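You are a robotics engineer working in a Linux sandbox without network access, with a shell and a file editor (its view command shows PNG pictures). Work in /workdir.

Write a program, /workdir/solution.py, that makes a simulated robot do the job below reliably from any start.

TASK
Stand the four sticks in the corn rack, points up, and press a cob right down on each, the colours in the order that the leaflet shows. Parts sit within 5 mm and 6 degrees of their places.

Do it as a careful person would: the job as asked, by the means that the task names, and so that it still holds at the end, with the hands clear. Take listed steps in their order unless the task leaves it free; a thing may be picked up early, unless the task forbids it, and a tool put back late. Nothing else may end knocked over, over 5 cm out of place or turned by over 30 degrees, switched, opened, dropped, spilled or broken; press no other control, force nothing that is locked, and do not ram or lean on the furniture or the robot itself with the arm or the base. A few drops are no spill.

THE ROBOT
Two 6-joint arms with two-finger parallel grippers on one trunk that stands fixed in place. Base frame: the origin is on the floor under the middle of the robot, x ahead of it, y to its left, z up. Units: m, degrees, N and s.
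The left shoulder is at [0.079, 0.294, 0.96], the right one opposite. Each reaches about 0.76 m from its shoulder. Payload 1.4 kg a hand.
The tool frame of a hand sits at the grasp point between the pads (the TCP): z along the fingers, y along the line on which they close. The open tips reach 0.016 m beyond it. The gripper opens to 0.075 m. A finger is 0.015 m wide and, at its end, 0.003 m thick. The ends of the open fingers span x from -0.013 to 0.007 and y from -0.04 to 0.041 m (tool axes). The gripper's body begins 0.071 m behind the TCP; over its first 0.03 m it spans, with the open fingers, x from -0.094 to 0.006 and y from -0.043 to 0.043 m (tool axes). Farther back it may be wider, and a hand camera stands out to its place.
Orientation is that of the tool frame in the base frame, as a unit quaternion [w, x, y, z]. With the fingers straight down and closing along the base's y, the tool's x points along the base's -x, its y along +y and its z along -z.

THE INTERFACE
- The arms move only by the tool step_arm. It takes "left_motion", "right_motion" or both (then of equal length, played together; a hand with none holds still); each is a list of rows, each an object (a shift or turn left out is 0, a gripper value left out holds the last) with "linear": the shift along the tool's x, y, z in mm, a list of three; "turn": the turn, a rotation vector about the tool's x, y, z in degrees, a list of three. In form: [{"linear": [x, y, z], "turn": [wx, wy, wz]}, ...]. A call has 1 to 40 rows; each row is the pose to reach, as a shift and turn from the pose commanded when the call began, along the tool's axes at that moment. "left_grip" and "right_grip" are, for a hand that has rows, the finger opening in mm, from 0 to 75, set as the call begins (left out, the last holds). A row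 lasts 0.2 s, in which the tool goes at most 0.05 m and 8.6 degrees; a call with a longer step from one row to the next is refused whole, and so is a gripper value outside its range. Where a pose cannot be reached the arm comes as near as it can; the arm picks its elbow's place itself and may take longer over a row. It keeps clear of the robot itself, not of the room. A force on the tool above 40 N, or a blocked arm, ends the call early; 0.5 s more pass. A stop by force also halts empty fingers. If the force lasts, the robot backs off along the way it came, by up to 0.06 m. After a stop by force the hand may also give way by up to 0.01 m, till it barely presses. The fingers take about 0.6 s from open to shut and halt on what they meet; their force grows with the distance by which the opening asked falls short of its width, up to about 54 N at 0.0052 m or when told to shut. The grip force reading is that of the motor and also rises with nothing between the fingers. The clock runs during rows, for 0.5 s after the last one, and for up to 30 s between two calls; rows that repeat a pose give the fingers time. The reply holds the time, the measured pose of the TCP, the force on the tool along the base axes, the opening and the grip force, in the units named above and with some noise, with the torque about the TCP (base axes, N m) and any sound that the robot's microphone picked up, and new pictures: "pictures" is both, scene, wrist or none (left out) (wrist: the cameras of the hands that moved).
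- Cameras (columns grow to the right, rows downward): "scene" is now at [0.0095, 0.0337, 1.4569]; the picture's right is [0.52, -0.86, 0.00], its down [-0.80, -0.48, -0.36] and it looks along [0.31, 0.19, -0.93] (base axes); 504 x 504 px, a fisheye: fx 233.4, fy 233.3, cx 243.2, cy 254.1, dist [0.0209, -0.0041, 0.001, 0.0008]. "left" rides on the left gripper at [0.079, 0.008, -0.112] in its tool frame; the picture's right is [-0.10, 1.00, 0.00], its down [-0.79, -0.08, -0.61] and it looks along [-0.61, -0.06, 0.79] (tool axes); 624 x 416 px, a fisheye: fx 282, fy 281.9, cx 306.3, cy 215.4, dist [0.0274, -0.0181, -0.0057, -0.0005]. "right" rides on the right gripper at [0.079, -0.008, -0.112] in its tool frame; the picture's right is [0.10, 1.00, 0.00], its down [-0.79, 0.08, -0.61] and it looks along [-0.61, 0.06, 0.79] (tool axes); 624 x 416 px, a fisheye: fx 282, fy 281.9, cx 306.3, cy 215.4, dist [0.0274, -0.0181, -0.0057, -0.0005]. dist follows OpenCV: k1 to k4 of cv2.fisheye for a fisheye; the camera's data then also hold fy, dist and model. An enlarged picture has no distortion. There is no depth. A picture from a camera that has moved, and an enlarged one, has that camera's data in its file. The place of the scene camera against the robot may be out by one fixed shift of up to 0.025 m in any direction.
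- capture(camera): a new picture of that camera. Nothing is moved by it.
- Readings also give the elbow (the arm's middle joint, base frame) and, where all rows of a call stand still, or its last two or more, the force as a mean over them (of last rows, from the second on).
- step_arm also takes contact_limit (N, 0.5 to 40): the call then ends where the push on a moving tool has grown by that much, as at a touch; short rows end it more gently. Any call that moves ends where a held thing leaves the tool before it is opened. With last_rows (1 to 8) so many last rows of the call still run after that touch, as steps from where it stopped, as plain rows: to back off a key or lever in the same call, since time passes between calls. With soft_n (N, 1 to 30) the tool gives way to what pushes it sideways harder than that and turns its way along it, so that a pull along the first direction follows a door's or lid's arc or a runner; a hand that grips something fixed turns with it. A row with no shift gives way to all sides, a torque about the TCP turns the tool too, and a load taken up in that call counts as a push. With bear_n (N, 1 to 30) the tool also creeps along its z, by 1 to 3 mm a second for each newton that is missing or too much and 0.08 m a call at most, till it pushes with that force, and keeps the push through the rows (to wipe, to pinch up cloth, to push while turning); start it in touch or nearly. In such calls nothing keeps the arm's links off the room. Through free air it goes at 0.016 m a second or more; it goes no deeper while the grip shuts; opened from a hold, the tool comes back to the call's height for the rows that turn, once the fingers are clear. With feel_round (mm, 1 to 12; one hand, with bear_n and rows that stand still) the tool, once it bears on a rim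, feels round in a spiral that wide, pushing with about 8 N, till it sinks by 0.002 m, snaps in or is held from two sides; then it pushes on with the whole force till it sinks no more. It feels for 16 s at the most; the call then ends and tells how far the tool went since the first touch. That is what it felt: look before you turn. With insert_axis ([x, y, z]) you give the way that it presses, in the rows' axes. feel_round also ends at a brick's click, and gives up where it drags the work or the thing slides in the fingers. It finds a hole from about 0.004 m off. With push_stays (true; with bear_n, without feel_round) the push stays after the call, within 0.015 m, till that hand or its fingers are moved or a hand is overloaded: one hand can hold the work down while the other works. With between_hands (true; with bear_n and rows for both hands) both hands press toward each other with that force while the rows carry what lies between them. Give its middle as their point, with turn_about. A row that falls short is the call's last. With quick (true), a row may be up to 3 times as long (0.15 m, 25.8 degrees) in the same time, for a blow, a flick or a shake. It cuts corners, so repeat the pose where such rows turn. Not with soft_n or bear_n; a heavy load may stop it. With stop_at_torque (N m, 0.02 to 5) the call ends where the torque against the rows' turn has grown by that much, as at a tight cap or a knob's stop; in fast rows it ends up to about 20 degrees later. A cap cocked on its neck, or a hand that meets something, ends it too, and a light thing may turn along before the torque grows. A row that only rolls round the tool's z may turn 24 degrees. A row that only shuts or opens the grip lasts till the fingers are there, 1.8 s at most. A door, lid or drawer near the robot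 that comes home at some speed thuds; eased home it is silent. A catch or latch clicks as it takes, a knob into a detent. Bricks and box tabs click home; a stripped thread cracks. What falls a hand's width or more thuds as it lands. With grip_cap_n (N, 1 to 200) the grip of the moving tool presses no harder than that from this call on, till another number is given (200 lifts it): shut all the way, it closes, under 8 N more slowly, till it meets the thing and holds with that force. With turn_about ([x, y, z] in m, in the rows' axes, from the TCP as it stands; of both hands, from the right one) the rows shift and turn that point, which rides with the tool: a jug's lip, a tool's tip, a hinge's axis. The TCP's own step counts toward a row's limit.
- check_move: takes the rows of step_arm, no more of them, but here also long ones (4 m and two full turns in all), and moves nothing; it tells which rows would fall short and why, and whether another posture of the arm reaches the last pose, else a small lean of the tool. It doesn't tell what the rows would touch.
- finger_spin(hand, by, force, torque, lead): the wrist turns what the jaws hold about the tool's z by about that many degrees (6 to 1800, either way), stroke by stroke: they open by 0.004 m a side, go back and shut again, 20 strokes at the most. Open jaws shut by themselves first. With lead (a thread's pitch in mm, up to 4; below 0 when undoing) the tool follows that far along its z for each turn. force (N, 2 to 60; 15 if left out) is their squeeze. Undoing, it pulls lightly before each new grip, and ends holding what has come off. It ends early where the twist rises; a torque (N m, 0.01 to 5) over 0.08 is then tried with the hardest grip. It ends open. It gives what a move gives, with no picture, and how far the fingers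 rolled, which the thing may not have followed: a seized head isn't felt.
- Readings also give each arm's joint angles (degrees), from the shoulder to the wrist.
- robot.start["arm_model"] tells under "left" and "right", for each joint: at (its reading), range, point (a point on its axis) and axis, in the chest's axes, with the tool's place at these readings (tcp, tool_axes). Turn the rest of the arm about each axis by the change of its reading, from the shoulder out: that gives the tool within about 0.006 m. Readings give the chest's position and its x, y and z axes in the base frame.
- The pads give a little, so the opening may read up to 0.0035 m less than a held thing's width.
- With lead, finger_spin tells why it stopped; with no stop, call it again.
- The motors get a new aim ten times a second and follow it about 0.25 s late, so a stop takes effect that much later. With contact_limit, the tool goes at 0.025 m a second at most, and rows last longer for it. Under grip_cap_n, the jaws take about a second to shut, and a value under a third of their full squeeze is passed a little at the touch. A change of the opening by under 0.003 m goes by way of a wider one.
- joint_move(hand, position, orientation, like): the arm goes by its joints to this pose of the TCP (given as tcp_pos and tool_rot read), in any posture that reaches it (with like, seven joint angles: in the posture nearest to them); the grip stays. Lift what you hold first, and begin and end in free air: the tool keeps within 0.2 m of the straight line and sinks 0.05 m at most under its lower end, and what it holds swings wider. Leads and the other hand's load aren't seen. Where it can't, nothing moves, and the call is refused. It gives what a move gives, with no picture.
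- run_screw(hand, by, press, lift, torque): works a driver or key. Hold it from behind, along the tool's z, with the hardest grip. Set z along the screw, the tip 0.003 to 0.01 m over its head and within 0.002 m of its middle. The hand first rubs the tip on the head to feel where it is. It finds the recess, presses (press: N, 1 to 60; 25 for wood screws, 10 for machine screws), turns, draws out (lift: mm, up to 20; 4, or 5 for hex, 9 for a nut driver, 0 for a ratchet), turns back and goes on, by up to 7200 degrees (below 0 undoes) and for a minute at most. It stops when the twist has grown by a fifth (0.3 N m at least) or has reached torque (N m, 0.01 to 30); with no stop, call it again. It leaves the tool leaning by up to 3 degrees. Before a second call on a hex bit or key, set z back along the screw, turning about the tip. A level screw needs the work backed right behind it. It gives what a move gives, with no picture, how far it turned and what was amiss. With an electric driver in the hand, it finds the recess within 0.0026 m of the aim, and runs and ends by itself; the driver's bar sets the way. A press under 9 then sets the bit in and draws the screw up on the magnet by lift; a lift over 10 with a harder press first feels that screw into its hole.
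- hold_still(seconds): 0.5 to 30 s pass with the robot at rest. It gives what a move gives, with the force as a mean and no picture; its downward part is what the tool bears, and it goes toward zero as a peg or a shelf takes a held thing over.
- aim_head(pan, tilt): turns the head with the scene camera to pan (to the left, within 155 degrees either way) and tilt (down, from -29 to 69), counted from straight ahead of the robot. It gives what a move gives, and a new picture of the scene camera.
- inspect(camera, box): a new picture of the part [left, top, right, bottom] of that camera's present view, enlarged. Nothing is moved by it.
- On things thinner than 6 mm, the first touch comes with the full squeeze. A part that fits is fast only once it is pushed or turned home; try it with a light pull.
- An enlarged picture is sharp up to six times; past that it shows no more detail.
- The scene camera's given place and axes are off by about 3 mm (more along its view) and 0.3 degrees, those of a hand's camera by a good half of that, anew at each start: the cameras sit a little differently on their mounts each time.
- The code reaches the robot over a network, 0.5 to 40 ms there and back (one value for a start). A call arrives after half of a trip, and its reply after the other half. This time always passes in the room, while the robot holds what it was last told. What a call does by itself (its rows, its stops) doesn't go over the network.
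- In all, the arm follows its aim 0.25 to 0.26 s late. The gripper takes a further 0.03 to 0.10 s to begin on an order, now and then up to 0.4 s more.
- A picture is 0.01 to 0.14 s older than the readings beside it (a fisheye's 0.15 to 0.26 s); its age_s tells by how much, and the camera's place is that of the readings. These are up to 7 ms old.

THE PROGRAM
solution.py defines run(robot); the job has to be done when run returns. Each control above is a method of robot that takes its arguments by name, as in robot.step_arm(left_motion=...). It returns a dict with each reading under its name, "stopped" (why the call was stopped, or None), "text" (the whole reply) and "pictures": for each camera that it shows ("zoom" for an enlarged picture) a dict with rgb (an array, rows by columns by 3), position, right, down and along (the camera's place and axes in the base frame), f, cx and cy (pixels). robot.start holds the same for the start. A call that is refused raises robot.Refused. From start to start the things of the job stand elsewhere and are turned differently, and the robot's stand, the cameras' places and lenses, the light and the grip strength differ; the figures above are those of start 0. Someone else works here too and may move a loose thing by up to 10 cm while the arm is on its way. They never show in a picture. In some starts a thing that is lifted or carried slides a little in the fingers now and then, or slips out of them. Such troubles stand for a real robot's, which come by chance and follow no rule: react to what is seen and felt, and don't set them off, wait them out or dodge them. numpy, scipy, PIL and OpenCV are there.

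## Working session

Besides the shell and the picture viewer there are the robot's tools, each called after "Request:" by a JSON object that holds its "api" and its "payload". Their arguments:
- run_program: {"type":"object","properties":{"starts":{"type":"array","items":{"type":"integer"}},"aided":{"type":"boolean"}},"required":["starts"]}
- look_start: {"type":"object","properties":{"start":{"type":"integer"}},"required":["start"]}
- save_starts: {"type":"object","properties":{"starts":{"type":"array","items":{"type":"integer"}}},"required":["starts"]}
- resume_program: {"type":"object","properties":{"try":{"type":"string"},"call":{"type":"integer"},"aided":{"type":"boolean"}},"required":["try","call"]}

Start 0 reads:
time_s: 0.0
left_tcp_pos: [0.3388, 0.2059, 0.9725]
left_tool_rot: [0.004, 0.001, 1.0, 0.004]
left_force: [1.4, 1.0, -0.2]
left_torque: [0.0, 0.02, 0.02]
left_gripper_width: 0.0752
left_grasp_force: 0.1
left_joint angles: [16.6, 13.8, 0.0, 90.7, 75.2, 90.6, 16.5]
left_elbow: [0.141, 0.276, 1.2152]
right_tcp_pos: [0.25, -0.1053, 1.0212]
right_tool_rot: [-0.002, -0.002, 1.0, 0.004]
right_force: [-0.2, -0.5, 0.0]
right_torque: [0.0, 0.0, -0.05]
right_gripper_width: 0.0751
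right_grasp_force: 0.0
right_joint angles: [39.5, 7.6, 0.0, 87.1, 85.1, 89.5, 39.3]
right_elbow: [0.1023, -0.2611, 1.221]
chest position: [-0.0, 0.0, 0.96]
chest axes: [[1.0, -0.0004, 0.0], [0.0004, 1.0, 0.0], [0.0, 0.0, 1.0]]
head pan, tilt: [31.2, 68.8]
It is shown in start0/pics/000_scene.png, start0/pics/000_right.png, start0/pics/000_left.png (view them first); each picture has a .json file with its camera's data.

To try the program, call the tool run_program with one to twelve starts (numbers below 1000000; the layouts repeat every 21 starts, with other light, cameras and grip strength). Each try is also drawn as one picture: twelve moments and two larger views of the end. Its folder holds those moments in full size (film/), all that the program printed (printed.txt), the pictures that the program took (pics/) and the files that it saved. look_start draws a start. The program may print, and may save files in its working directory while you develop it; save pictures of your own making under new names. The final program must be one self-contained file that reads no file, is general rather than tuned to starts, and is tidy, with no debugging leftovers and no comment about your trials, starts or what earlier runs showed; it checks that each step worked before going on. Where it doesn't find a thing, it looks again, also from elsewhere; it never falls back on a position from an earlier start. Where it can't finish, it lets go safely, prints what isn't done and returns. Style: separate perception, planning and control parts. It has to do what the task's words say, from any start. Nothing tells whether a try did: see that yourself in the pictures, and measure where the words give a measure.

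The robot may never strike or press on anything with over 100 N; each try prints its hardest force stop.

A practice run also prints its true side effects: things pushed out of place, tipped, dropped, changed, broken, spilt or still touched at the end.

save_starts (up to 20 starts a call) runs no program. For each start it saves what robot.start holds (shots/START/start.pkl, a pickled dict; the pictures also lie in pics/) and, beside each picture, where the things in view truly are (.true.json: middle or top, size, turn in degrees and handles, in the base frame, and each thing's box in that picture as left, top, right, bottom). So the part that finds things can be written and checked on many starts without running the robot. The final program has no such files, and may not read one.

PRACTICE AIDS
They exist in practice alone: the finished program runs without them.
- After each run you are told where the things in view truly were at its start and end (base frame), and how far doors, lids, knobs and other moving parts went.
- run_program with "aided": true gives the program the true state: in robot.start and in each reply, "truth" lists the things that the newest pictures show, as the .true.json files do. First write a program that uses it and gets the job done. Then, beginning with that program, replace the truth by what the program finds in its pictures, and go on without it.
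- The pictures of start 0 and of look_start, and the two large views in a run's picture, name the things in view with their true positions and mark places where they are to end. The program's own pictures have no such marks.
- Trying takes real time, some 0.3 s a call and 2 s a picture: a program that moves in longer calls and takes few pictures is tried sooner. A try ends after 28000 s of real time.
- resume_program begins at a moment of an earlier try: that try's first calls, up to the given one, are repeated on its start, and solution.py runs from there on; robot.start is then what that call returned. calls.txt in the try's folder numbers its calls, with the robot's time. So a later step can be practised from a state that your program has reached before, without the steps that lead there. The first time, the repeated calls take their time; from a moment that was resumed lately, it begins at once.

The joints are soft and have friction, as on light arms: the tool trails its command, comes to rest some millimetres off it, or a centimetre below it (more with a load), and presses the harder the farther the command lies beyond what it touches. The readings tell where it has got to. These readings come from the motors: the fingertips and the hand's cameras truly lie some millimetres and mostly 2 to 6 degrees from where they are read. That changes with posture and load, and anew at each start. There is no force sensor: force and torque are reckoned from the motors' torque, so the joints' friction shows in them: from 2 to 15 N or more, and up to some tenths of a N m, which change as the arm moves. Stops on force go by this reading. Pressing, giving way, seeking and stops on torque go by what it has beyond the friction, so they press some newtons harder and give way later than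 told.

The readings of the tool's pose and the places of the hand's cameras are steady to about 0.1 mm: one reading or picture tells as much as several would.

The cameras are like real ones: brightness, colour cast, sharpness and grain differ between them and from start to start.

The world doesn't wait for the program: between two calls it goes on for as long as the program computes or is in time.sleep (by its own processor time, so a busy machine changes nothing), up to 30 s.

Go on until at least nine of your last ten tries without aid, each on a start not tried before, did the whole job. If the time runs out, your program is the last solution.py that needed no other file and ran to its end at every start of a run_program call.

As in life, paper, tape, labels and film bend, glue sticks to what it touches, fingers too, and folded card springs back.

```bash
cd /workdir; ls -laR . | head -50; cat start0/pics/*.json; nproc; free -g; python3 -c "import cv2, scipy, numpy; print(cv2.__version__, scipy.__version__, numpy.__version__)"; pip list 2>/dev/null
```

```text
.:
total 16
drwxr-xr-x  4 agent agent 4096 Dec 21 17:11 .
drwxr-xr-x 22 root  root  4096 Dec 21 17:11 ..
drwxr-xr-x  2 agent agent 4096 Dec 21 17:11 pics
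drwxr-xr-x  3 agent agent 4096 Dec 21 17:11 start0

./pics:
total 8
drwxr-xr-x 2 agent agent 4096 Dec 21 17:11 .
drwxr-xr-x 4 agent agent 4096 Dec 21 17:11 ..

./start0:
total 12
drwxr-xr-x 3 agent agent 4096 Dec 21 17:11 .
drwxr-xr-x 4 agent agent 4096 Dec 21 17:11 ..
drwxr-xr-x 2 agent agent 4096 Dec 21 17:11 pics

./start0/pics:
total 928
drwxr-xr-x 2 agent agent   4096 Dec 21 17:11 .
drwxr-xr-x 3 agent agent   4096 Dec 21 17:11 ..
-rw-r--r-- 1 agent agent    276 Jan  1  1970 000_left.json
-rw-r--r-- 1 agent agent 300535 Jan  1  1970 000_left.png
-rw-r--r-- 1 agent agent    276 Jan  1  1970 000_right.json
-rw-r--r-- 1 agent agent 300629 Jan  1  1970 000_right.png
-rw-r--r-- 1 agent agent    271 Jan  1  1970 000_scene.json
-rw-r--r-- 1 agent agent 321012 Jan  1  1970 000_scene.png
{"position": [0.2587, 0.212, 1.0834], "right": [0.0982, 0.9951, 0.0105], "down": [0.7819, -0.0838, 0.6177], "along": [0.6156, -0.0524, -0.7864], "f": 282.0, "cx": 306.3, "cy": 215.4, "fy": 281.9, "dist": [0.0274, -0.0181, -0.0057, -0.0005], "model": "fisheye", "age_s": 0.194}{"position": [0.1709, -0.1139, 1.1343], "right": [-0.1004, 0.9949, 0.0099], "down": [0.7884, 0.0735, 0.6106], "along": [0.6069, 0.0691, -0.7918], "f": 282.0, "cx": 306.3, "cy": 215.4, "fy": 281.9, "dist": [0.0274, -0.0181, -0.0057, -0.0005], "model": "fisheye", "age_s": 0.24}{"position": [0.0095, 0.0337, 1.4569], "right": [0.5184, -0.8551, 0.0], "down": [-0.797, -0.4832, -0.3624], "along": [0.3099, 0.1878, -0.932], "f": 233.4, "cx": 243.2, "cy": 254.1, "fy": 233.3, "dist": [0.0209, -0.0041, 0.001, 0.0008], "model": "fisheye", "age_s": 0.172}2
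               total        used        free      shared  buff/cache   available
Mem:               3           0           3           0           0           3
Swap:              0           0           0
4.12.0 1.16.1 2.3.5
```

View /workdir/start0/pics/000_scene.png

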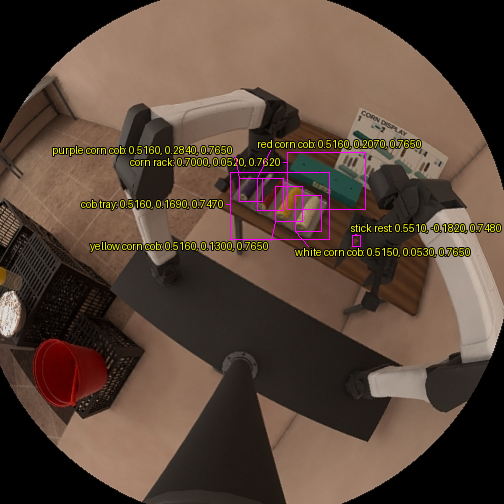

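View /workdir/start0/pics/000_left.png

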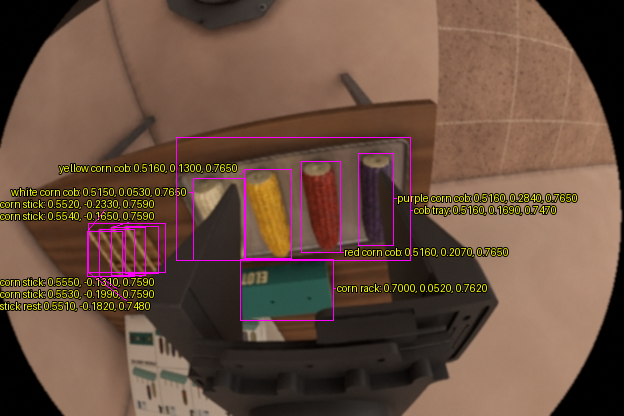

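View /workdir/start0/pics/000_right.png

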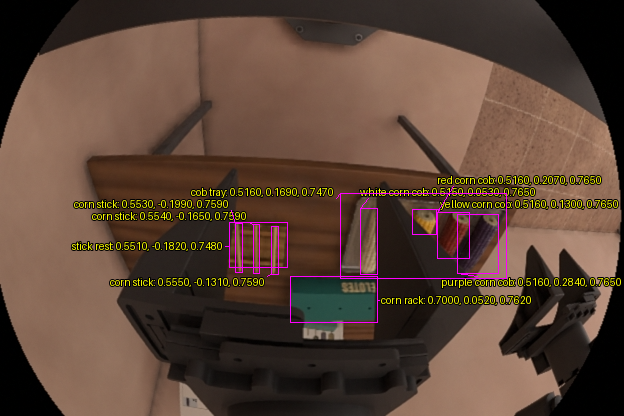

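Request:
{"api": "save_starts", "payload": {"starts": [0,1,2,3,4,5,6,7,8,9,10,11,12,13,14,15,16,17,18,19]}}

```text
shots/0: start.pkl, pics/000_scene.true.json, pics/000_right.true.json, pics/000_left.true.json
shots/1: start.pkl, pics/000_scene.true.json, pics/000_right.true.json, pics/000_left.true.json
shots/2: start.pkl, pics/000_scene.true.json, pics/000_right.true.json, pics/000_left.true.json
shots/3: start.pkl, pics/000_scene.true.json, pics/000_right.true.json, pics/000_left.true.json
shots/4: start.pkl, pics/000_scene.true.json, pics/000_right.true.json, pics/000_left.true.json
shots/5: start.pkl, pics/000_scene.true.json, pics/000_right.true.json, pics/000_left.true.json
shots/6: start.pkl, pics/000_scene.true.json, pics/000_right.true.json, pics/000_left.true.json
shots/7: start.pkl, pics/000_scene.true.json, pics/000_right.true.json, pics/000_left.true.json
shots/8: start.pkl, pics/000_scene.true.json, pics/000_right.true.json, pics/000_left.true.json
shots/9: start.pkl, pics/000_scene.true.json, pics/000_right.true.json, pics/000_left.true.json
shots/10: start.pkl, pics/000_scene.true.json, pics/000_right.true.json, pics/000_left.true.json
shots/11: start.pkl, pics/000_scene.true.json, pics/000_right.true.json, pics/000_left.true.json
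shots/12: start.pkl, pics/000_scene.true.json, pics/000_right.true.json, pics/000_left.true.json
shots/13: start.pkl, pics/000_scene.true.json, pics/000_right.true.json, pics/000_left.true.json
shots/14: start.pkl, pics/000_scene.true.json, pics/000_right.true.json, pics/000_left.true.json
shots/15: start.pkl, pics/000_scene.true.json, pics/000_right.true.json, pics/000_left.true.json
shots/16: start.pkl, pics/000_scene.true.json, pics/000_right.true.json, pics/000_left.true.json
shots/17: start.pkl, pics/000_scene.true.json, pics/000_right.true.json, pics/000_left.true.json
shots/18: start.pkl, pics/000_scene.true.json, pics/000_right.true.json, pics/000_left.true.json
shots/19: start.pkl, pics/000_scene.true.json, pics/000_right.true.json, pics/000_left.true.json
```

Request:
{"api": "look_start", "payload": {"start": 1}}

```text
time_s: 0.0
left_tcp_pos: [0.2736, 0.1907, 1.0322]
left_tool_rot: [0.0, 0.002, 1.0, -0.004]
left_force: [-0.4, 0.1, 0.1]
left_torque: [0.0, -0.01, -0.01]
left_gripper_width: 0.0751
left_grasp_force: 0.0
left_joint angles: [22.8, 2.5, 0.0, 90.2, 87.2, 89.6, 22.6]
left_elbow: [0.0877, 0.2898, 1.2266]
right_tcp_pos: [0.2666, -0.0531, 0.9733]
right_tool_rot: [-0.001, -0.002, 1.0, 0.004]
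right_force: [0.2, -1.2, -0.2]
right_torque: [0.02, 0.0, 0.04]
right_gripper_width: 0.0752
right_grasp_force: 0.1
right_joint angles: [44.4, 17.3, 0.0, 86.1, 76.3, 89.6, 44.2]
right_elbow: [0.1305, -0.2283, 1.2107]
chest position: [0.0001, -0.0001, 0.9599]
chest axes: [[1.0, -0.0004, 0.0], [0.0004, 1.0, 0.0], [0.0, 0.0, 1.0]]
head pan, tilt: [-7.2, 50.9]
pictures: runs/002_start1/pics/000_scene.png, runs/002_start1/pics/000_right.png, runs/002_start1/pics/000_left.png
```

```bash
cd /workdir; cat shots/0/pics/000_scene.true.json; echo; cat shots/0/pics/000_right.true.json; echo; python3 -c "
import pickle
d=pickle.load(open('shots/0/start.pkl','rb'))
for k,v in d.items():
    if k=='pictures':
        for c,p in v.items(): print(c,{kk:(vv.shape if hasattr(vv,'shape') else vv) for kk,vv in p.items()})
    else: print(k,':',v)
"
```

```text
{"time_s": 0.0, "things": [{"name": "corn rack", "centre": [0.7, 0.052, 0.762], "size": [0.29, 0.11, 0.045], "yaw": -90.0, "tilt": 0, "foot_top_z": [0.74, 0.785], "box": [287, 152, 365, 209]}, {"name": "corn stick", "centre": [0.555, -0.131, 0.759], "size": [0.007, 0.007, 0.13], "yaw": -91.0, "tilt": 90, "foot_top_z": [0.756, 0.763]}, {"name": "corn stick", "centre": [0.554, -0.165, 0.759], "size": [0.007, 0.007, 0.13], "yaw": -91.0, "tilt": 90, "foot_top_z": [0.756, 0.763]}, {"name": "corn stick", "centre": [0.553, -0.199, 0.759], "size": [0.007, 0.007, 0.13], "yaw": -91.0, "tilt": 90, "foot_top_z": [0.756, 0.763]}, {"name": "corn stick", "centre": [0.552, -0.233, 0.759], "size": [0.007, 0.007, 0.13], "yaw": -91.0, "tilt": 90, "foot_top_z": [0.756, 0.763]}, {"name": "yellow corn cob", "centre": [0.516, 0.13, 0.765], "size": [0.044, 0.043, 0.15], "yaw": -90.0, "tilt": 90, "foot_top_z": [0.744, 0.787], "box": [275, 186, 302, 221]}, {"name":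 "purple corn cob", "centre": [0.516, 0.284, 0.765], "size": [0.044, 0.043, 0.15], "yaw": -90.0, "tilt": 90, "foot_top_z": [0.744, 0.787], "box": [239, 178, 262, 201]}, {"name": "white corn cob", "centre": [0.515, 0.053, 0.765], "size": [0.044, 0.043, 0.15], "yaw": -90.0, "tilt": 90, "foot_top_z": [0.744, 0.787], "box": [295, 195, 321, 231]}, {"name": "red corn cob", "centre": [0.516, 0.207, 0.765], "size": [0.044, 0.043, 0.15], "yaw": -90.0, "tilt": 90, "foot_top_z": [0.744, 0.787], "box": [257, 178, 283, 210]}, {"name": "cob tray", "centre": [0.516, 0.169, 0.747], "size": [0.33, 0.19, 0.014], "yaw": -90.0, "tilt": 0, "foot_top_z": [0.74, 0.754], "box": [230, 172, 329, 239]}, {"name": "stick rest", "centre": [0.551, -0.182, 0.748], "size": [0.14, 0.1, 0.016], "yaw": -91.0, "tilt": 0, "foot_top_z": [0.74, 0.756], "box": [352, 235, 360, 246]}]}
{"time_s": 0.0, "things": [{"name": "corn rack", "centre": [0.7, 0.052, 0.762], "size": [0.29, 0.11, 0.045], "yaw": -90.0, "tilt": 0, "foot_top_z": [0.74, 0.785], "box": [290, 276, 377, 322]}, {"name": "corn stick", "centre": [0.555, -0.131, 0.759], "size": [0.007, 0.007, 0.13], "yaw": -91.0, "tilt": 90, "foot_top_z": [0.756, 0.763], "box": [271, 226, 278, 274]}, {"name": "corn stick", "centre": [0.554, -0.165, 0.759], "size": [0.007, 0.007, 0.13], "yaw": -91.0, "tilt": 90, "foot_top_z": [0.756, 0.763], "box": [253, 224, 259, 273]}, {"name": "corn stick", "centre": [0.553, -0.199, 0.759], "size": [0.007, 0.007, 0.13], "yaw": -91.0, "tilt": 90, "foot_top_z": [0.756, 0.763], "box": [235, 223, 242, 272]}, {"name": "corn stick", "centre": [0.552, -0.233, 0.759], "size": [0.007, 0.007, 0.13], "yaw": -91.0, "tilt": 90, "foot_top_z": [0.756, 0.763]}, {"name": "yellow corn cob", "centre": [0.516, 0.13, 0.765], "size": [0.044, 0.043, 0.15],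 "yaw": -90.0, "tilt": 90, "foot_top_z": [0.744, 0.787], "box": [412, 209, 436, 234]}, {"name": "purple corn cob", "centre": [0.516, 0.284, 0.765], "size": [0.044, 0.043, 0.15], "yaw": -90.0, "tilt": 90, "foot_top_z": [0.744, 0.787], "box": [457, 214, 498, 273]}, {"name": "white corn cob", "centre": [0.515, 0.053, 0.765], "size": [0.044, 0.043, 0.15], "yaw": -90.0, "tilt": 90, "foot_top_z": [0.744, 0.787], "box": [360, 208, 377, 274]}, {"name": "red corn cob", "centre": [0.516, 0.207, 0.765], "size": [0.044, 0.043, 0.15], "yaw": -90.0, "tilt": 90, "foot_top_z": [0.744, 0.787], "box": [437, 212, 469, 258]}, {"name": "cob tray", "centre": [0.516, 0.169, 0.747], "size": [0.33, 0.19, 0.014], "yaw": -90.0, "tilt": 0, "foot_top_z": [0.74, 0.754], "box": [340, 193, 506, 278]}, {"name": "stick rest", "centre": [0.551, -0.182, 0.748], "size": [0.14, 0.1, 0.016], "yaw": -91.0, "tilt": 0, "foot_top_z": [0.74, 0.756], "box": [229, 222, 287, 267]}]}
stopped : None
text : time_s: 0.0
left_tcp_pos: [0.3388, 0.2059, 0.9725]
left_tool_rot: [0.004, 0.001, 1.0, 0.004]
left_force: [1.4, 1.0, -0.2]
left_torque: [0.0, 0.02, 0.02]
left_gripper_width: 0.0752
left_grasp_force: 0.1
left_joint angles: [16.6, 13.8, 0.0, 90.7, 75.2, 90.6, 16.5]
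left_elbow: [0.141, 0.276, 1.2152]
right_tcp_pos: [0.25, -0.1053, 1.0212]
right_tool_rot: [-0.002, -0.002, 1.0, 0.004]
right_force: [-0.2, -0.5, 0.0]
right_torque: [0.0, 0.0, -0.05]
right_gripper_width: 0.0751
right_grasp_force: 0.0
right_joint angles: [39.5, 7.6, 0.0, 87.1, 85.1, 89.5, 39.3]
right_elbow: [0.1023, -0.2611, 1.221]
chest position: [-0.0, 0.0, 0.96]
chest axes: [[1.0, -0.0004, 0.0], [0.0004, 1.0, 0.0], [0.0, 0.0, 1.0]]
head pan, tilt: [31.2, 68.8]
time_s : 0.0
left_tcp_pos : [0.3388, 0.2059, 0.9725]
left_tool_rot : [0.004, 0.001, 1.0, 0.004]
left_force : [1.4, 1.0, -0.2]
left_torque : [0.0, 0.02, 0.02]
left_gripper_width : 0.0752
left_grasp_force : 0.1
left_joint angles : [16.6, 13.8, 0.0, 90.7, 75.2, 90.6, 16.5]
left_elbow : [0.141, 0.276, 1.2152]
right_tcp_pos : [0.25, -0.1053, 1.0212]
right_tool_rot : [-0.002, -0.002, 1.0, 0.004]
right_force : [-0.2, -0.5, 0.0]
right_torque : [0.0, 0.0, -0.05]
right_gripper_width : 0.0751
right_grasp_force : 0.0
right_joint angles : [39.5, 7.6, 0.0, 87.1, 85.1, 89.5, 39.3]
right_elbow : [0.1023, -0.2611, 1.221]
chest position : [-0.0, 0.0, 0.96]
chest axes : [[1.0, -0.0004, 0.0], [0.0004, 1.0, 0.0], [0.0, 0.0, 1.0]]
head pan, tilt : [31.2, 68.8]
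scene {'position': (3,), 'right': (3,), 'down': (3,), 'along': (3,), 'f': 233.4, 'cx': 243.2, 'cy': 254.1, 'fy': 233.3, 'dist': (4,), 'model': 'fisheye', 'age_s': 0.172, 'rgb': (504, 504, 3)}
right {'position': (3,), 'right': (3,), 'down': (3,), 'along': (3,), 'f': 282.0, 'cx': 306.3, 'cy': 215.4, 'fy': 281.9, 'dist': (4,), 'model': 'fisheye', 'age_s': 0.24, 'rgb': (416, 624, 3)}
left {'position': (3,), 'right': (3,), 'down': (3,), 'along': (3,), 'f': 282.0, 'cx': 306.3, 'cy': 215.4, 'fy': 281.9, 'dist': (4,), 'model': 'fisheye', 'age_s': 0.194, 'rgb': (416, 624, 3)}
arm_model : {'left': {'at': [16.57, 13.77, 0.0, 90.75, 75.21, 90.61, 16.52], 'range': [[-148.0, 173.0], [-88.0, 118.0], [0.0, 0.0], [2.0, 175.0], [-88.0, 88.0], [2.0, 178.0], [-118.0, 118.0]], 'point': [[0.06, 0.3, -0.0409], [0.0792, 0.2943, 0.0], [0.0792, 0.2943, 0.0], [0.1394, 0.2764, 0.2564], [0.3811, 0.2044, 0.2531], [0.4193, 0.1931, 0.1793], [0.3817, 0.2047, 0.1438]], 'axis': [[0.0, 0.0, -1.0], [0.2851, 0.9585, 0.0], [0.0, 0.0, 0.0], [0.2851, 0.9585, 0.0], [0.2851, 0.9585, 0.0], [0.9585, -0.2851, 0.0047], [-0.0076, -0.0089, 0.9999]], 'slides': [False, False, False, False, False, False, False], 'tcp': [0.3387, 0.2059, 0.0125], 'tool_axes': [[-1.0, 0.0009, -0.0076], [0.0008, 1.0, 0.0089], [0.0076, 0.0089, -0.9999]]}, 'right': {'at': [39.48, 7.6, 0.0, 87.14, 85.1, 89.48, 39.29], 'range': [[-148.0, 173.0], [-88.0, 118.0], [0.0, 0.0], [2.0, 175.0], [-88.0, 88.0], [2.0, 178.0], [-118.0, 118.0]], 'point': [[0.06, -0.3, -0.0409], [0.0754, -0.2873, 0.0], [0.0754, -0.2873, 0.0], [0.1024, -0.2651, 0.2617], [0.2947, -0.1067, 0.3013], [0.3253, -0.0815, 0.2274], [0.2947, -0.1063, 0.192]], 'axis': [[0.0, 0.0, 1.0], [-0.6358, 0.7719, 0.0], [0.0, 0.0, 0.0], [-0.6358, 0.7719, 0.0], [-0.6358, 0.7719, 0.0], [-0.7719, -0.6358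, -0.0029], [-0.0035, 0.0089, -1.0]], 'slides': [False, False, False, False, False, False, False], 'tcp': [0.2503, -0.1052, 0.0611], 'tool_axes': [[-1.0, -0.0032, 0.0035], [-0.0032, 1.0, 0.0089], [-0.0035, 0.0089, -1.0]]}}
```

View /workdir/runs/002_start1/pics/000_scene.png

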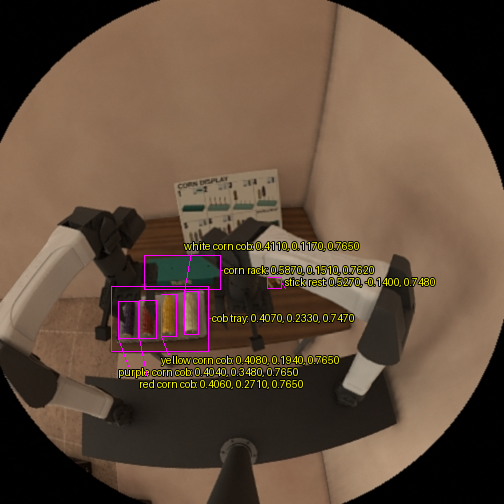

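```bash
cd /workdir; cat > tab.py <<'E'
import json,pickle,glob
for s in range(21):
    try: d=pickle.load(open(f'shots/{s}/start.pkl','rb'))
    except: continue
    T={}
    for c in ['scene','left','right']:
        for t in json.load(open(f'shots/{s}/pics/000_{c}.true.json'))['things']:
            T[(t['name'],tuple(t['centre']))]=t
    print('---',s,d['left_tcp_pos'],d['right_tcp_pos'],d['head pan, tilt'],d['chest position'])
    for k in sorted(T, key=lambda k:(('stick' in k[0]), 'cob' in k[0],k[1][1])):
        t=T[k]; print('   ',t['name'],t['centre'],t['size'],t['yaw'],t['tilt'],t['foot_top_z'])
E
python3 tab.py | head -150
python3 - <<'E'
from PIL import Image
W=Image.new('RGB',(504*4,504*3))
for s in range(12):
    W.paste(Image.open(f'/workdir/shots/{s}/pics/000_scene.png'),((s%4)*504,(s//4)*504))
W.save('/workdir/pics/m1.png')
E
```

```text
--- 0 [0.3388, 0.2059, 0.9725] [0.25, -0.1053, 1.0212] [31.2, 68.8] [-0.0, 0.0, 0.96]
    corn rack [0.7, 0.052, 0.762] [0.29, 0.11, 0.045] -90.0 0 [0.74, 0.785]
    white corn cob [0.515, 0.053, 0.765] [0.044, 0.043, 0.15] -90.0 90 [0.744, 0.787]
    yellow corn cob [0.516, 0.13, 0.765] [0.044, 0.043, 0.15] -90.0 90 [0.744, 0.787]
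    cob tray [0.516, 0.169, 0.747] [0.33, 0.19, 0.014] -90.0 0 [0.74, 0.754]
    red corn cob [0.516, 0.207, 0.765] [0.044, 0.043, 0.15] -90.0 90 [0.744, 0.787]
    purple corn cob [0.516, 0.284, 0.765] [0.044, 0.043, 0.15] -90.0 90 [0.744, 0.787]
    corn stick [0.552, -0.233, 0.759] [0.007, 0.007, 0.13] -91.0 90 [0.756, 0.763]
    corn stick [0.553, -0.199, 0.759] [0.007, 0.007, 0.13] -91.0 90 [0.756, 0.763]
    stick rest [0.551, -0.182, 0.748] [0.14, 0.1, 0.016] -91.0 0 [0.74, 0.756]
    corn stick [0.554, -0.165, 0.759] [0.007, 0.007, 0.13] -91.0 90 [0.756, 0.763]
    corn stick [0.555, -0.131, 0.759] [0.007, 0.007, 0.13] -91.0 90 [0.756, 0.763]
--- 1 [0.2736, 0.1907, 1.0322] [0.2666, -0.0531, 0.9733] [-7.2, 50.9] [0.0001, -0.0001, 0.9599]
    corn rack [0.587, 0.151, 0.762] [0.29, 0.11, 0.045] -91.0 0 [0.74, 0.785]
    white corn cob [0.411, 0.117, 0.765] [0.044, 0.043, 0.15] -88.0 90 [0.744, 0.787]
    yellow corn cob [0.408, 0.194, 0.765] [0.044, 0.043, 0.15] -88.0 90 [0.744, 0.787]
    cob tray [0.407, 0.233, 0.747] [0.33, 0.19, 0.014] -88.0 0 [0.74, 0.754]
    red corn cob [0.406, 0.271, 0.765] [0.044, 0.043, 0.15] -88.0 90 [0.744, 0.787]
    purple corn cob [0.404, 0.348, 0.765] [0.044, 0.043, 0.15] -88.0 90 [0.744, 0.787]
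    corn stick [0.551, -0.185, 0.759] [0.007, 0.007, 0.13] -64.0 90 [0.756, 0.763]
    corn stick [0.537, -0.154, 0.759] [0.007, 0.007, 0.13] -64.0 90 [0.756, 0.763]
    stick rest [0.527, -0.14, 0.748] [0.14, 0.1, 0.016] -64.0 0 [0.74, 0.756]
    corn stick [0.522, -0.123, 0.759] [0.007, 0.007, 0.13] -64.0 90 [0.756, 0.763]
    corn stick [0.507, -0.093, 0.759] [0.007, 0.007, 0.13] -64.0 90 [0.756, 0.763]
--- 2 [0.2979, 0.1524, 0.9966] [0.2683, -0.0521, 0.9726] [20.9, 56.2] [0.0001, 0.0001, 0.9599]
    corn rack [0.584, 0.101, 0.762] [0.29, 0.11, 0.045] -88.0 0 [0.74, 0.785]
    white corn cob [0.408, 0.121, 0.765] [0.044, 0.043, 0.15] -90.0 90 [0.744, 0.787]
    yellow corn cob [0.409, 0.198, 0.765] [0.044, 0.043, 0.15] -90.0 90 [0.744, 0.787]
    cob tray [0.409, 0.237, 0.747] [0.33, 0.19, 0.014] -90.0 0 [0.74, 0.754]
    red corn cob [0.409, 0.275, 0.765] [0.044, 0.043, 0.15] -90.0 90 [0.744, 0.787]
    purple corn cob [0.41, 0.352, 0.765] [0.044, 0.043, 0.15] -90.0 90 [0.744, 0.787]
    corn stick [0.465, -0.205, 0.759] [0.007, 0.007, 0.13] -120.0 90 [0.756, 0.763]
    corn stick [0.482, -0.175, 0.759] [0.007, 0.007, 0.13] -120.0 90 [0.756, 0.763]
    stick rest [0.488, -0.159, 0.748] [0.14, 0.1, 0.016] -120.0 0 [0.74, 0.756]
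    corn stick [0.499, -0.146, 0.759] [0.007, 0.007, 0.13] -120.0 90 [0.756, 0.763]
    corn stick [0.516, -0.116, 0.759] [0.007, 0.007, 0.13] -120.0 90 [0.756, 0.763]
--- 3 [0.2505, 0.4767, 0.9709] [0.2583, -0.0919, 1.0072] [17.2, 68.8] [0.0001, -0.0, 0.9601]
    corn rack [0.75, 0.08, 0.762] [0.29, 0.11, 0.045] -90.0 0 [0.74, 0.785]
    white corn cob [0.578, 0.036, 0.765] [0.044, 0.043, 0.15] -84.0 90 [0.744, 0.787]
    yellow corn cob [0.57, 0.113, 0.765] [0.044, 0.043, 0.15] -84.0 90 [0.744, 0.787]
    red corn cob [0.562, 0.19, 0.765] [0.044, 0.043, 0.15] -84.0 90 [0.744, 0.787]
    purple corn cob [0.554, 0.266, 0.765] [0.044, 0.043, 0.15] -84.0 90 [0.744, 0.787]
    corn stick [0.557, -0.205, 0.759] [0.007, 0.007, 0.13] -78.0 90 [0.756, 0.763]
    corn stick [0.55, -0.171, 0.759] [0.007, 0.007, 0.13] -78.0 90 [0.756, 0.763]
    stick rest [0.543, -0.155, 0.748] [0.14, 0.1, 0.016] -78.0 0 [0.74, 0.756]
    corn stick [0.543, -0.138, 0.759] [0.007, 0.007, 0.13] -78.0 90 [0.756, 0.763]
    corn stick [0.536, -0.105, 0.759] [0.007, 0.007, 0.13] -78.0 90 [0.756, 0.763]
--- 4 [0.3226, 0.2287, 0.9728] [0.2588, -0.0836, 1.0221] [-15.2, 50.0] [0.0, -0.0001, 0.9601]
    corn rack [0.699, 0.168, 0.762] [0.29, 0.11, 0.045] -90.0 0 [0.74, 0.785]
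    white corn cob [0.518, 0.098, 0.765] [0.044, 0.043, 0.15] -88.0 90 [0.744, 0.787]
    yellow corn cob [0.515, 0.175, 0.765] [0.044, 0.043, 0.15] -88.0 90 [0.744, 0.787]
    cob tray [0.514, 0.213, 0.747] [0.33, 0.19, 0.014] -88.0 0 [0.74, 0.754]
    red corn cob [0.512, 0.252, 0.765] [0.044, 0.043, 0.15] -88.0 90 [0.744, 0.787]
    purple corn cob [0.51, 0.329, 0.765] [0.044, 0.043, 0.15] -88.0 90 [0.744, 0.787]
    corn stick [0.532, -0.185, 0.759] [0.007, 0.007, 0.13] -106.0 90 [0.756, 0.763]
    corn stick [0.541, -0.152, 0.759] [0.007, 0.007, 0.13] -106.0 90 [0.756, 0.763]
    stick rest [0.543, -0.135, 0.748] [0.14, 0.1, 0.016] -106.0 0 [0.74, 0.756]
    corn stick [0.551, -0.12, 0.759] [0.007, 0.007, 0.13] -106.0 90 [0.756, 0.763]
    corn stick [0.561, -0.087, 0.759] [0.007, 0.007, 0.13] -106.0 90 [0.756, 0.763]
--- 5 [0.322, 0.2737, 0.996] [0.271, -0.0398, 0.974] [-13.8, 35.9] [-0.0001, 0.0, 0.96]
    corn rack [0.721, 0.19, 0.762] [0.29, 0.11, 0.045] 166.0 0 [0.74, 0.785]
    white corn cob [0.45, 0.118, 0.765] [0.044, 0.043, 0.15] -89.0 90 [0.744, 0.787]
    yellow corn cob [0.449, 0.195, 0.765] [0.044, 0.043, 0.15] -89.0 90 [0.744, 0.787]
    cob tray [0.448, 0.233, 0.747] [0.33, 0.19, 0.014] -89.0 0 [0.74, 0.754]
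    red corn cob [0.448, 0.272, 0.765] [0.044, 0.043, 0.15] -89.0 90 [0.744, 0.787]
    purple corn cob [0.446, 0.349, 0.765] [0.044, 0.043, 0.15] -89.0 90 [0.744, 0.787]
    corn stick [0.446, -0.114, 0.759] [0.007, 0.007, 0.13] -86.0 90 [0.756, 0.763]
    corn stick [0.443, -0.08, 0.759] [0.007, 0.007, 0.13] -86.0 90 [0.756, 0.763]
    stick rest [0.439, -0.064, 0.748] [0.14, 0.1, 0.016] -86.0 0 [0.74, 0.756]
    corn stick [0.441, -0.046, 0.759] [0.007, 0.007, 0.13] -86.0 90 [0.756, 0.763]
    corn stick [0.439, -0.013, 0.759] [0.007, 0.007, 0.13] -86.0 90 [0.756, 0.763]
--- 6 [0.3084, 0.1225, 0.9951] [0.2662, -0.4587, 0.97] [-29.7, 65.1] [-0.0002, -0.0001, 0.9598]
    corn rack [0.7, 0.03, 0.762] [0.29, 0.11, 0.045] -90.0 0 [0.74, 0.785]
    white corn cob [0.523, 0.003, 0.765] [0.044, 0.043, 0.15] -92.0 90 [0.744, 0.787]
    yellow corn cob [0.526, 0.08, 0.765] [0.044, 0.043, 0.15] -92.0 90 [0.744, 0.787]
    cob tray [0.527, 0.119, 0.747] [0.33, 0.19, 0.014] -92.0 0 [0.74, 0.754]
    red corn cob [0.529, 0.157, 0.765] [0.044, 0.043, 0.15] -92.0 90 [0.744, 0.787]
    purple corn cob [0.531, 0.234, 0.765] [0.044, 0.043, 0.15] -92.0 90 [0.744, 0.787]
    corn stick [0.457, -0.225, 0.759] [0.007, 0.007, 0.13] -100.0 90 [0.756, 0.763]
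    corn stick [0.463, -0.192, 0.759] [0.007, 0.007, 0.13] -100.0 90 [0.756, 0.763]
    stick rest [0.463, -0.175, 0.748] [0.14, 0.1, 0.016] -100.0 0 [0.74, 0.756]
    corn stick [0.469, -0.158, 0.759] [0.007, 0.007, 0.13] -100.0 90 [0.756, 0.763]
    corn stick [0.475, -0.125, 0.759] [0.007, 0.007, 0.13] -100.0 90 [0.756, 0.763]
--- 7 [0.3211, 0.2316, 1.0029] [0.2701, -0.0441, 0.9732] [-3.4, 44.4] [-0.0002, -0.0001, 0.96]
    corn rack [0.582, 0.124, 0.762] [0.29, 0.11, 0.045] -84.0 0 [0.74, 0.785]
    white corn cob [0.397, 0.105, 0.765] [0.044, 0.043, 0.15] -89.0 90 [0.744, 0.787]
    yellow corn cob [0.396, 0.182, 0.765] [0.044, 0.043, 0.15] -89.0 90 [0.744, 0.787]
    cob tray [0.395, 0.221, 0.747] [0.33, 0.19, 0.014] -89.0 0 [0.74, 0.754]
    red corn cob [0.395, 0.259, 0.765] [0.044, 0.043, 0.15] -89.0 90 [0.744, 0.787]
    purple corn cob [0.394, 0.336, 0.765] [0.044, 0.043, 0.15] -89.0 90 [0.744, 0.787]
    corn stick [0.439, -0.181, 0.759] [0.007, 0.007, 0.13] -72.0 90 [0.756, 0.763]
    corn stick [0.429, -0.149, 0.759] [0.007, 0.007, 0.13] -72.0 90 [0.756, 0.763]
    stick rest [0.421, -0.133, 0.748] [0.14, 0.1, 0.016] -72.0 0 [0.74, 0.756]
    corn stick [0.419, -0.116, 0.759] [0.007, 0.007, 0.13] -72.0 90 [0.756, 0.763]
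    corn stick [0.408, -0.084, 0.759] [0.007, 0.007, 0.13] -72.0 90 [0.756, 0.763]
--- 8 [0.3075, 0.2423, 0.9717] [0.2679, -0.0488, 0.9737] [31.1, 55.0] [0.0001, 0.0001, 0.96]
    corn rack [0.638, 0.178, 0.762] [0.29, 0.11, 0.045] -85.0 0 [0.74, 0.785]
    white corn cob [0.445, 0.126, 0.765] [0.044, 0.043, 0.15] -91.0 90 [0.744, 0.787]
    yellow corn cob [0.446, 0.203, 0.765] [0.044, 0.043, 0.15] -91.0 90 [0.744, 0.787]
    cob tray [0.447, 0.242, 0.747] [0.33, 0.19, 0.014] -91.0 0 [0.74, 0.754]
    red corn cob [0.448, 0.28, 0.765] [0.044, 0.043, 0.15] -91.0 90 [0.744, 0.787]
    purple corn cob [0.45, 0.357, 0.765] [0.044, 0.043, 0.15] -91.0 90 [0.744, 0.787]
    corn stick [0.463, -0.162, 0.759] [0.007, 0.007, 0.13] -91.0 90 [0.756, 0.763]
    corn stick [0.463, -0.128, 0.759] [0.007, 0.007, 0.13] -91.0 90 [0.756, 0.763]
    stick rest [0.461, -0.111, 0.748] [0.14, 0.1, 0.016] -91.0 0 [0.74, 0.756]
    corn stick [0.464, -0.094, 0.759] [0.007, 0.007, 0.13] -91.0 90 [0.756, 0.763]
    corn stick [0.465, -0.06, 0.759] [0.007, 0.007, 0.13] -91.0 90 [0.756, 0.763]
--- 9 [0.2699, 0.046, 0.9737] [0.2373, -0.4889, 0.9711] [16.3, 68.8] [-0.0, 0.0001, 0.9598]
    corn rack [0.743, -0.081, 0.762] [0.29, 0.11, 0.045] -89.0 0 [0.74, 0.785]
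    white corn cob [0.564, -0.082, 0.765] [0.044, 0.043, 0.15] -89.0 90 [0.744, 0.787]
    yellow corn cob [0.562, -0.005, 0.765] [0.044, 0.043, 0.15] -89.0 90 [0.744, 0.787]
    cob tray [0.561, 0.034, 0.747] [0.33, 0.19, 0.014] -89.0 0 [0.74, 0.754]
    red corn cob [0.56, 0.072, 0.765] [0.044, 0.043, 0.15] -89.0 90 [0.744, 0.787]
    purple corn cob [0.558, 0.149, 0.765] [0.044, 0.043, 0.15] -89.0 90 [0.744, 0.787]
    corn stick [0.524, -0.323, 0.759] [0.007, 0.007, 0.13] -107.0 90 [0.756, 0.763]
    corn stick [0.534, -0.291, 0.759] [0.007, 0.007, 0.13] -107.0 90 [0.756, 0.763]
    stick rest [0.537, -0.274, 0.748] [0.14, 0.1, 0.016] -107.0 0 [0.74, 0.756]
    corn stick [0.545, -0.258, 0.759] [0.007, 0.007, 0.13] -107.0 90 [0.756, 0.763]
    corn stick [0.555, -0.226, 0.759] [0.007, 0.007, 0.13] -107.0 90 [0.756, 0.763]
--- 10 [0.2533, 0.0974, 1.0219] [0.2438, -0.4834, 0.9717] [-24.2, 41.4] [-0.0001, 0.0001, 0.9601]
    corn rack [0.7, -0.041, 0.762] [0.29, 0.11, 0.045] -89.0 0 [0.74, 0.785]
    white corn cob [0.527, -0.065, 0.765] [0.044, 0.043, 0.15] -88.0 90 [0.744, 0.787]
    yellow corn cob [0.525, 0.012, 0.765] [0.044, 0.043, 0.15] -88.0 90 [0.744, 0.787]
    cob tray [0.523, 0.05, 0.747] [0.33, 0.19, 0.014] -88.0 0 [0.74, 0.754]
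    red corn cob [0.522, 0.089, 0.765] [0.044, 0.043, 0.15] -88.0 90 [0.744, 0.787]
    purple corn cob [0.519, 0.166, 0.765] [0.044, 0.043, 0.15] -88.0 90 [0.744, 0.787]
    corn stick [0.573, -0.309, 0.759] [0.007, 0.007, 0.13] -77.0 90 [0.756, 0.763]
    corn stick [0.565, -0.276, 0.759] [0.007, 0.007, 0.13] -77.0 90 [0.756, 0.763]
    stick rest [0.558, -0.26, 0.748] [0.14, 0.1, 0.016] -77.0 0 [0.74, 0.756]
    corn stick [0.557, -0.243, 0.759] [0.007, 0.007, 0.13] -77.0 90 [0.756, 0.763]
    corn stick [0.549, -0.209, 0.759] [0.007, 0.007, 0.13] -77.0 90 [0.756, 0.763]
--- 11 [0.3438, 0.2588, 0.9726] [0.2705, -0.0326, 0.9733] [-12.2, 49.7] [0.0, 0.0, 0.9601]
    corn rack [0.6, 0.13, 0.762] [0.29, 0.11, 0.045] -90.0 0 [0.74, 0.785]
    white corn cob [0.404, 0.115, 0.765] [0.044, 0.043, 0.15] -96.0 90 [0.744, 0.787]
    yellow corn cob [0.412, 0.192, 0.765] [0.044, 0.043, 0.15] -96.0 90 [0.744, 0.787]
    cob tray [0.416, 0.23, 0.747] [0.33, 0.19, 0.014] -96.0 0 [0.74, 0.754]
    red corn cob [0.42, 0.268, 0.765] [0.044, 0.043, 0.15] -96.0 90 [0.744, 0.787]
    purple corn cob [0.428, 0.345, 0.765] [0.044, 0.043, 0.15] -96.0 90 [0.744, 0.787]
    corn stick [0.457, -0.151, 0.759] [0.007, 0.007, 0.13] -93.0 90 [0.756, 0.763]
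    corn stick [0.459, -0.117, 0.759] [0.007, 0.007, 0.13] -93.0 90 [0.756, 0.763]
    stick rest [0.457, -0.1, 0.748] [0.14, 0.1, 0.016] -93.0 0 [0.74, 0.756]
    corn stick [0.461, -0.083, 0.759] [0.007, 0.007, 0.13] -93.0 90 [0.756, 0.763]
    corn stick [0.463, -0.05, 0.759] [0.007, 0.007, 0.13] -93.0 90 [0.756, 0.763]
--- 12 [0.3024, 0.1458, 0.9737] [0.2617, -0.4651, 0.9713] [-1.4, 47.4] [-0.0, 0.0002, 0.9599]
    corn rack [0.7, 0.03, 0.762] [0.29, 0.11, 0.045] -90.0 0 [0.74, 0.785]
    white corn cob [0.529, -0.02, 0.765] [0.044, 0.043, 0.15] -83.0 90 [0.744, 0.787]
    yellow corn cob [0.519, 0.056, 0.765] [0.044, 0.043, 0.15] -83.0 90 [0.744, 0.787]
    cob tray [0.515, 0.095, 0.747] [0.33, 0.19, 0.014] -83.0 0 [0.74, 0.754]
    red corn cob [0.51, 0.133, 0.765] [0.044, 0.043, 0.15] -83.0 90 [0.744, 0.787]
    purple corn cob [0.5, 0.209, 0.765] [0.044, 0.043, 0.15] -83.0 90 [0.744, 0.787]Exception ignored on flushing sys.stdout:
BrokenPipeError: [Errno 32] Broken pipe
```

View /workdir/pics/m1.png

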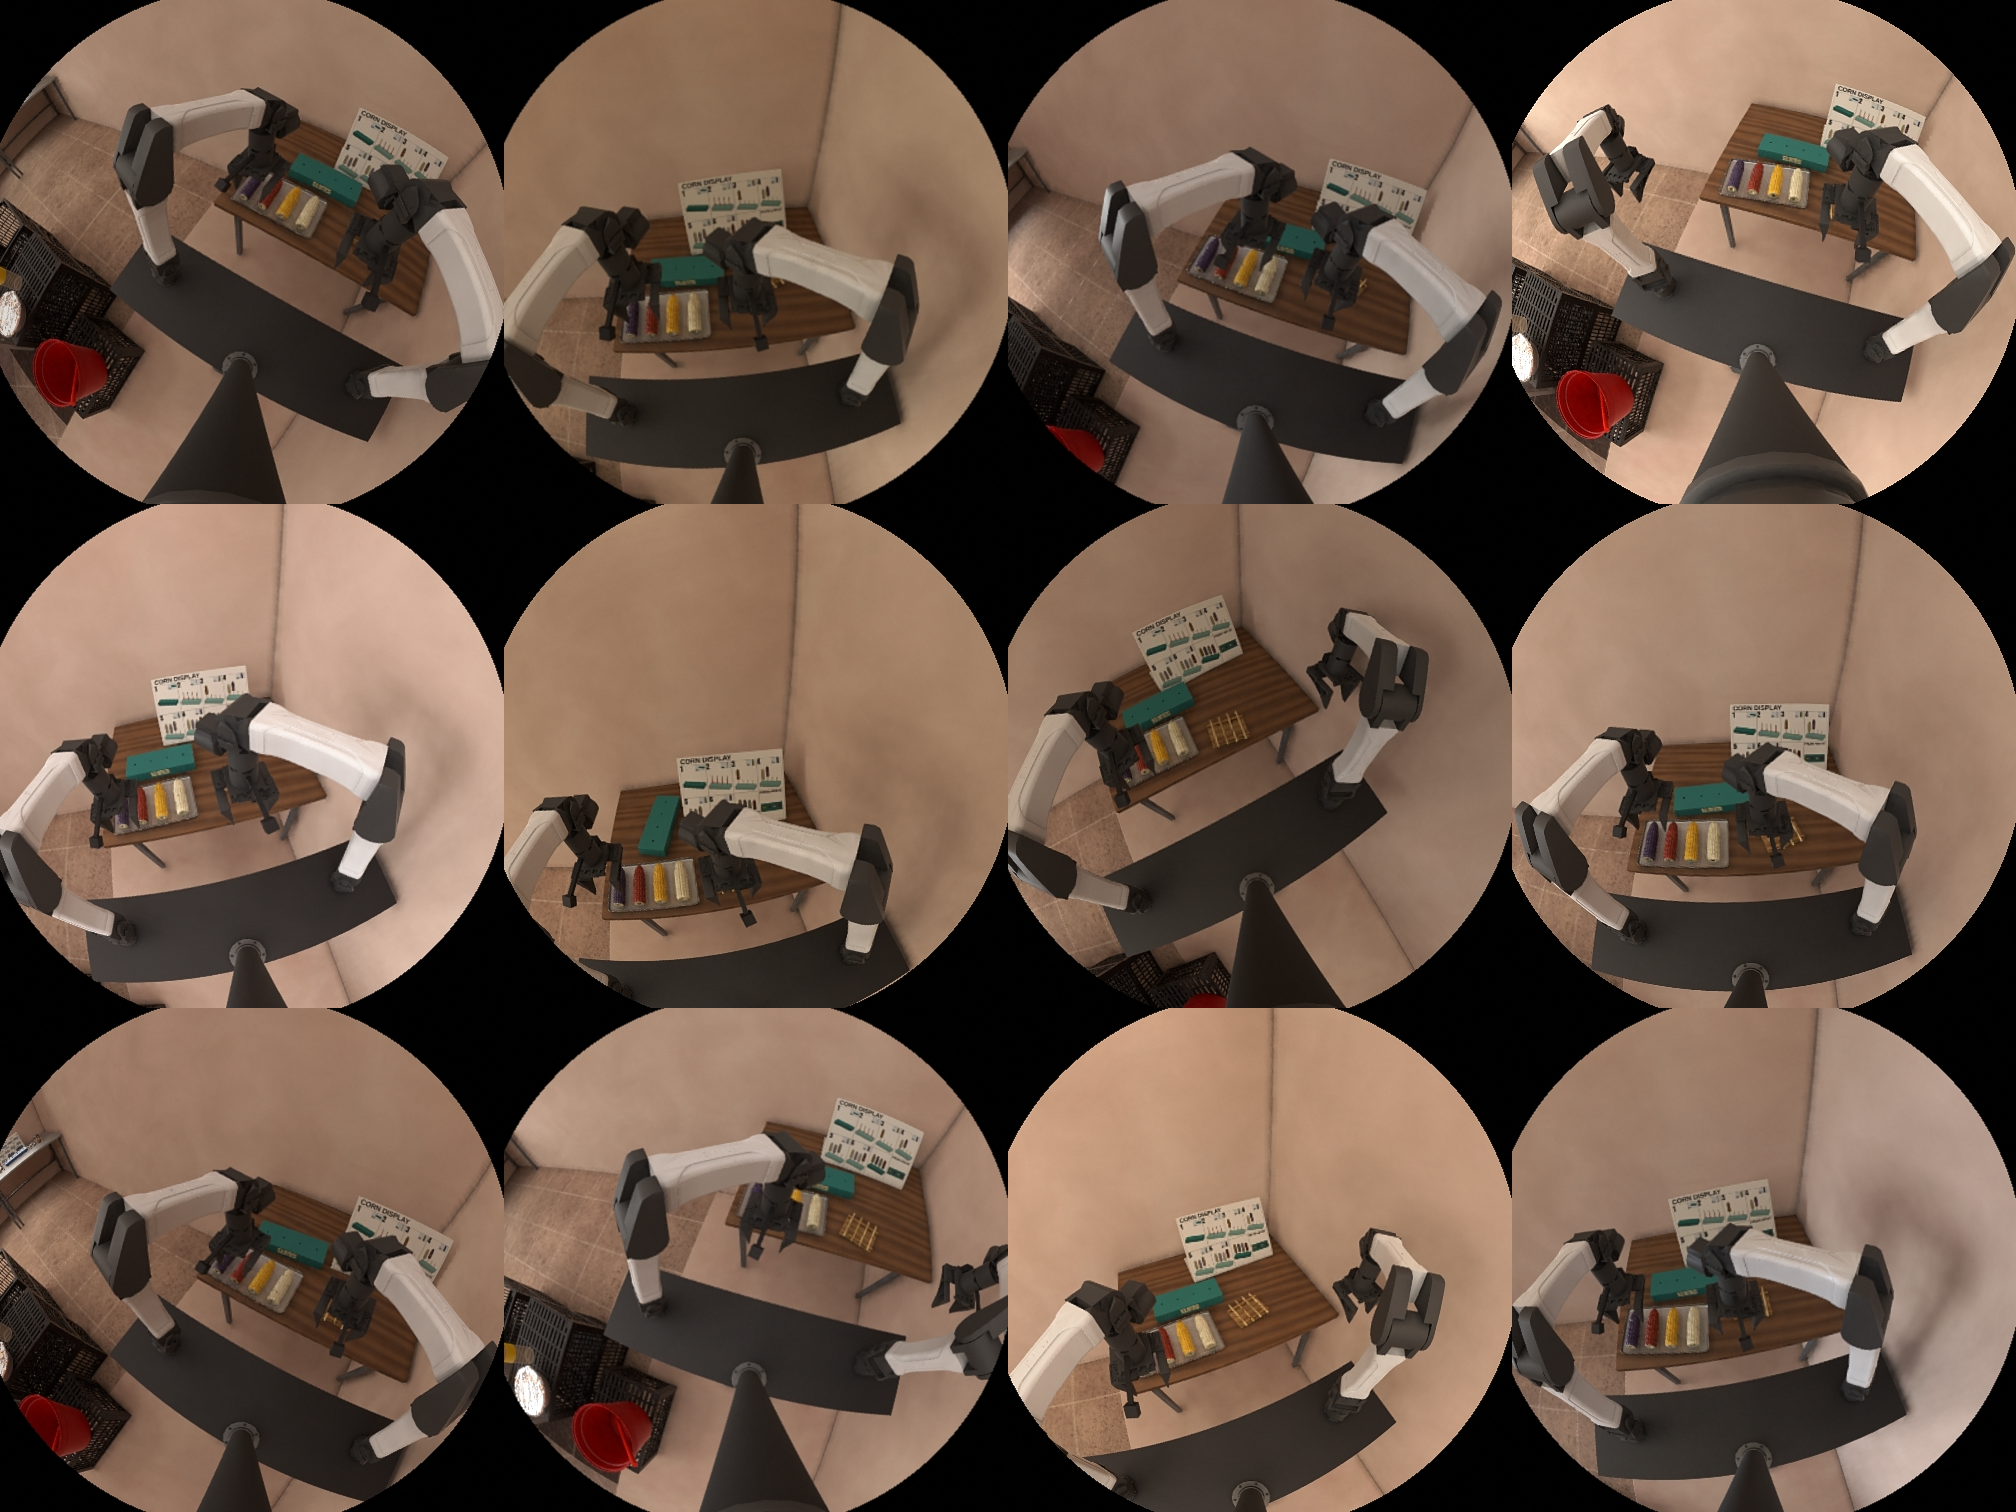

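Request:
{"api": "save_starts", "payload": {"starts": [20,21,22,26,42]}}

```text
shots/20: start.pkl, pics/000_scene.true.json, pics/000_right.true.json, pics/000_left.true.json
shots/21: start.pkl, pics/000_scene.true.json, pics/000_right.true.json, pics/000_left.true.json
shots/22: start.pkl, pics/000_scene.true.json, pics/000_right.true.json, pics/000_left.true.json
shots/26: start.pkl, pics/000_scene.true.json, pics/000_right.true.json, pics/000_left.true.json
shots/42: start.pkl, pics/000_scene.true.json, pics/000_right.true.json, pics/000_left.true.json
```

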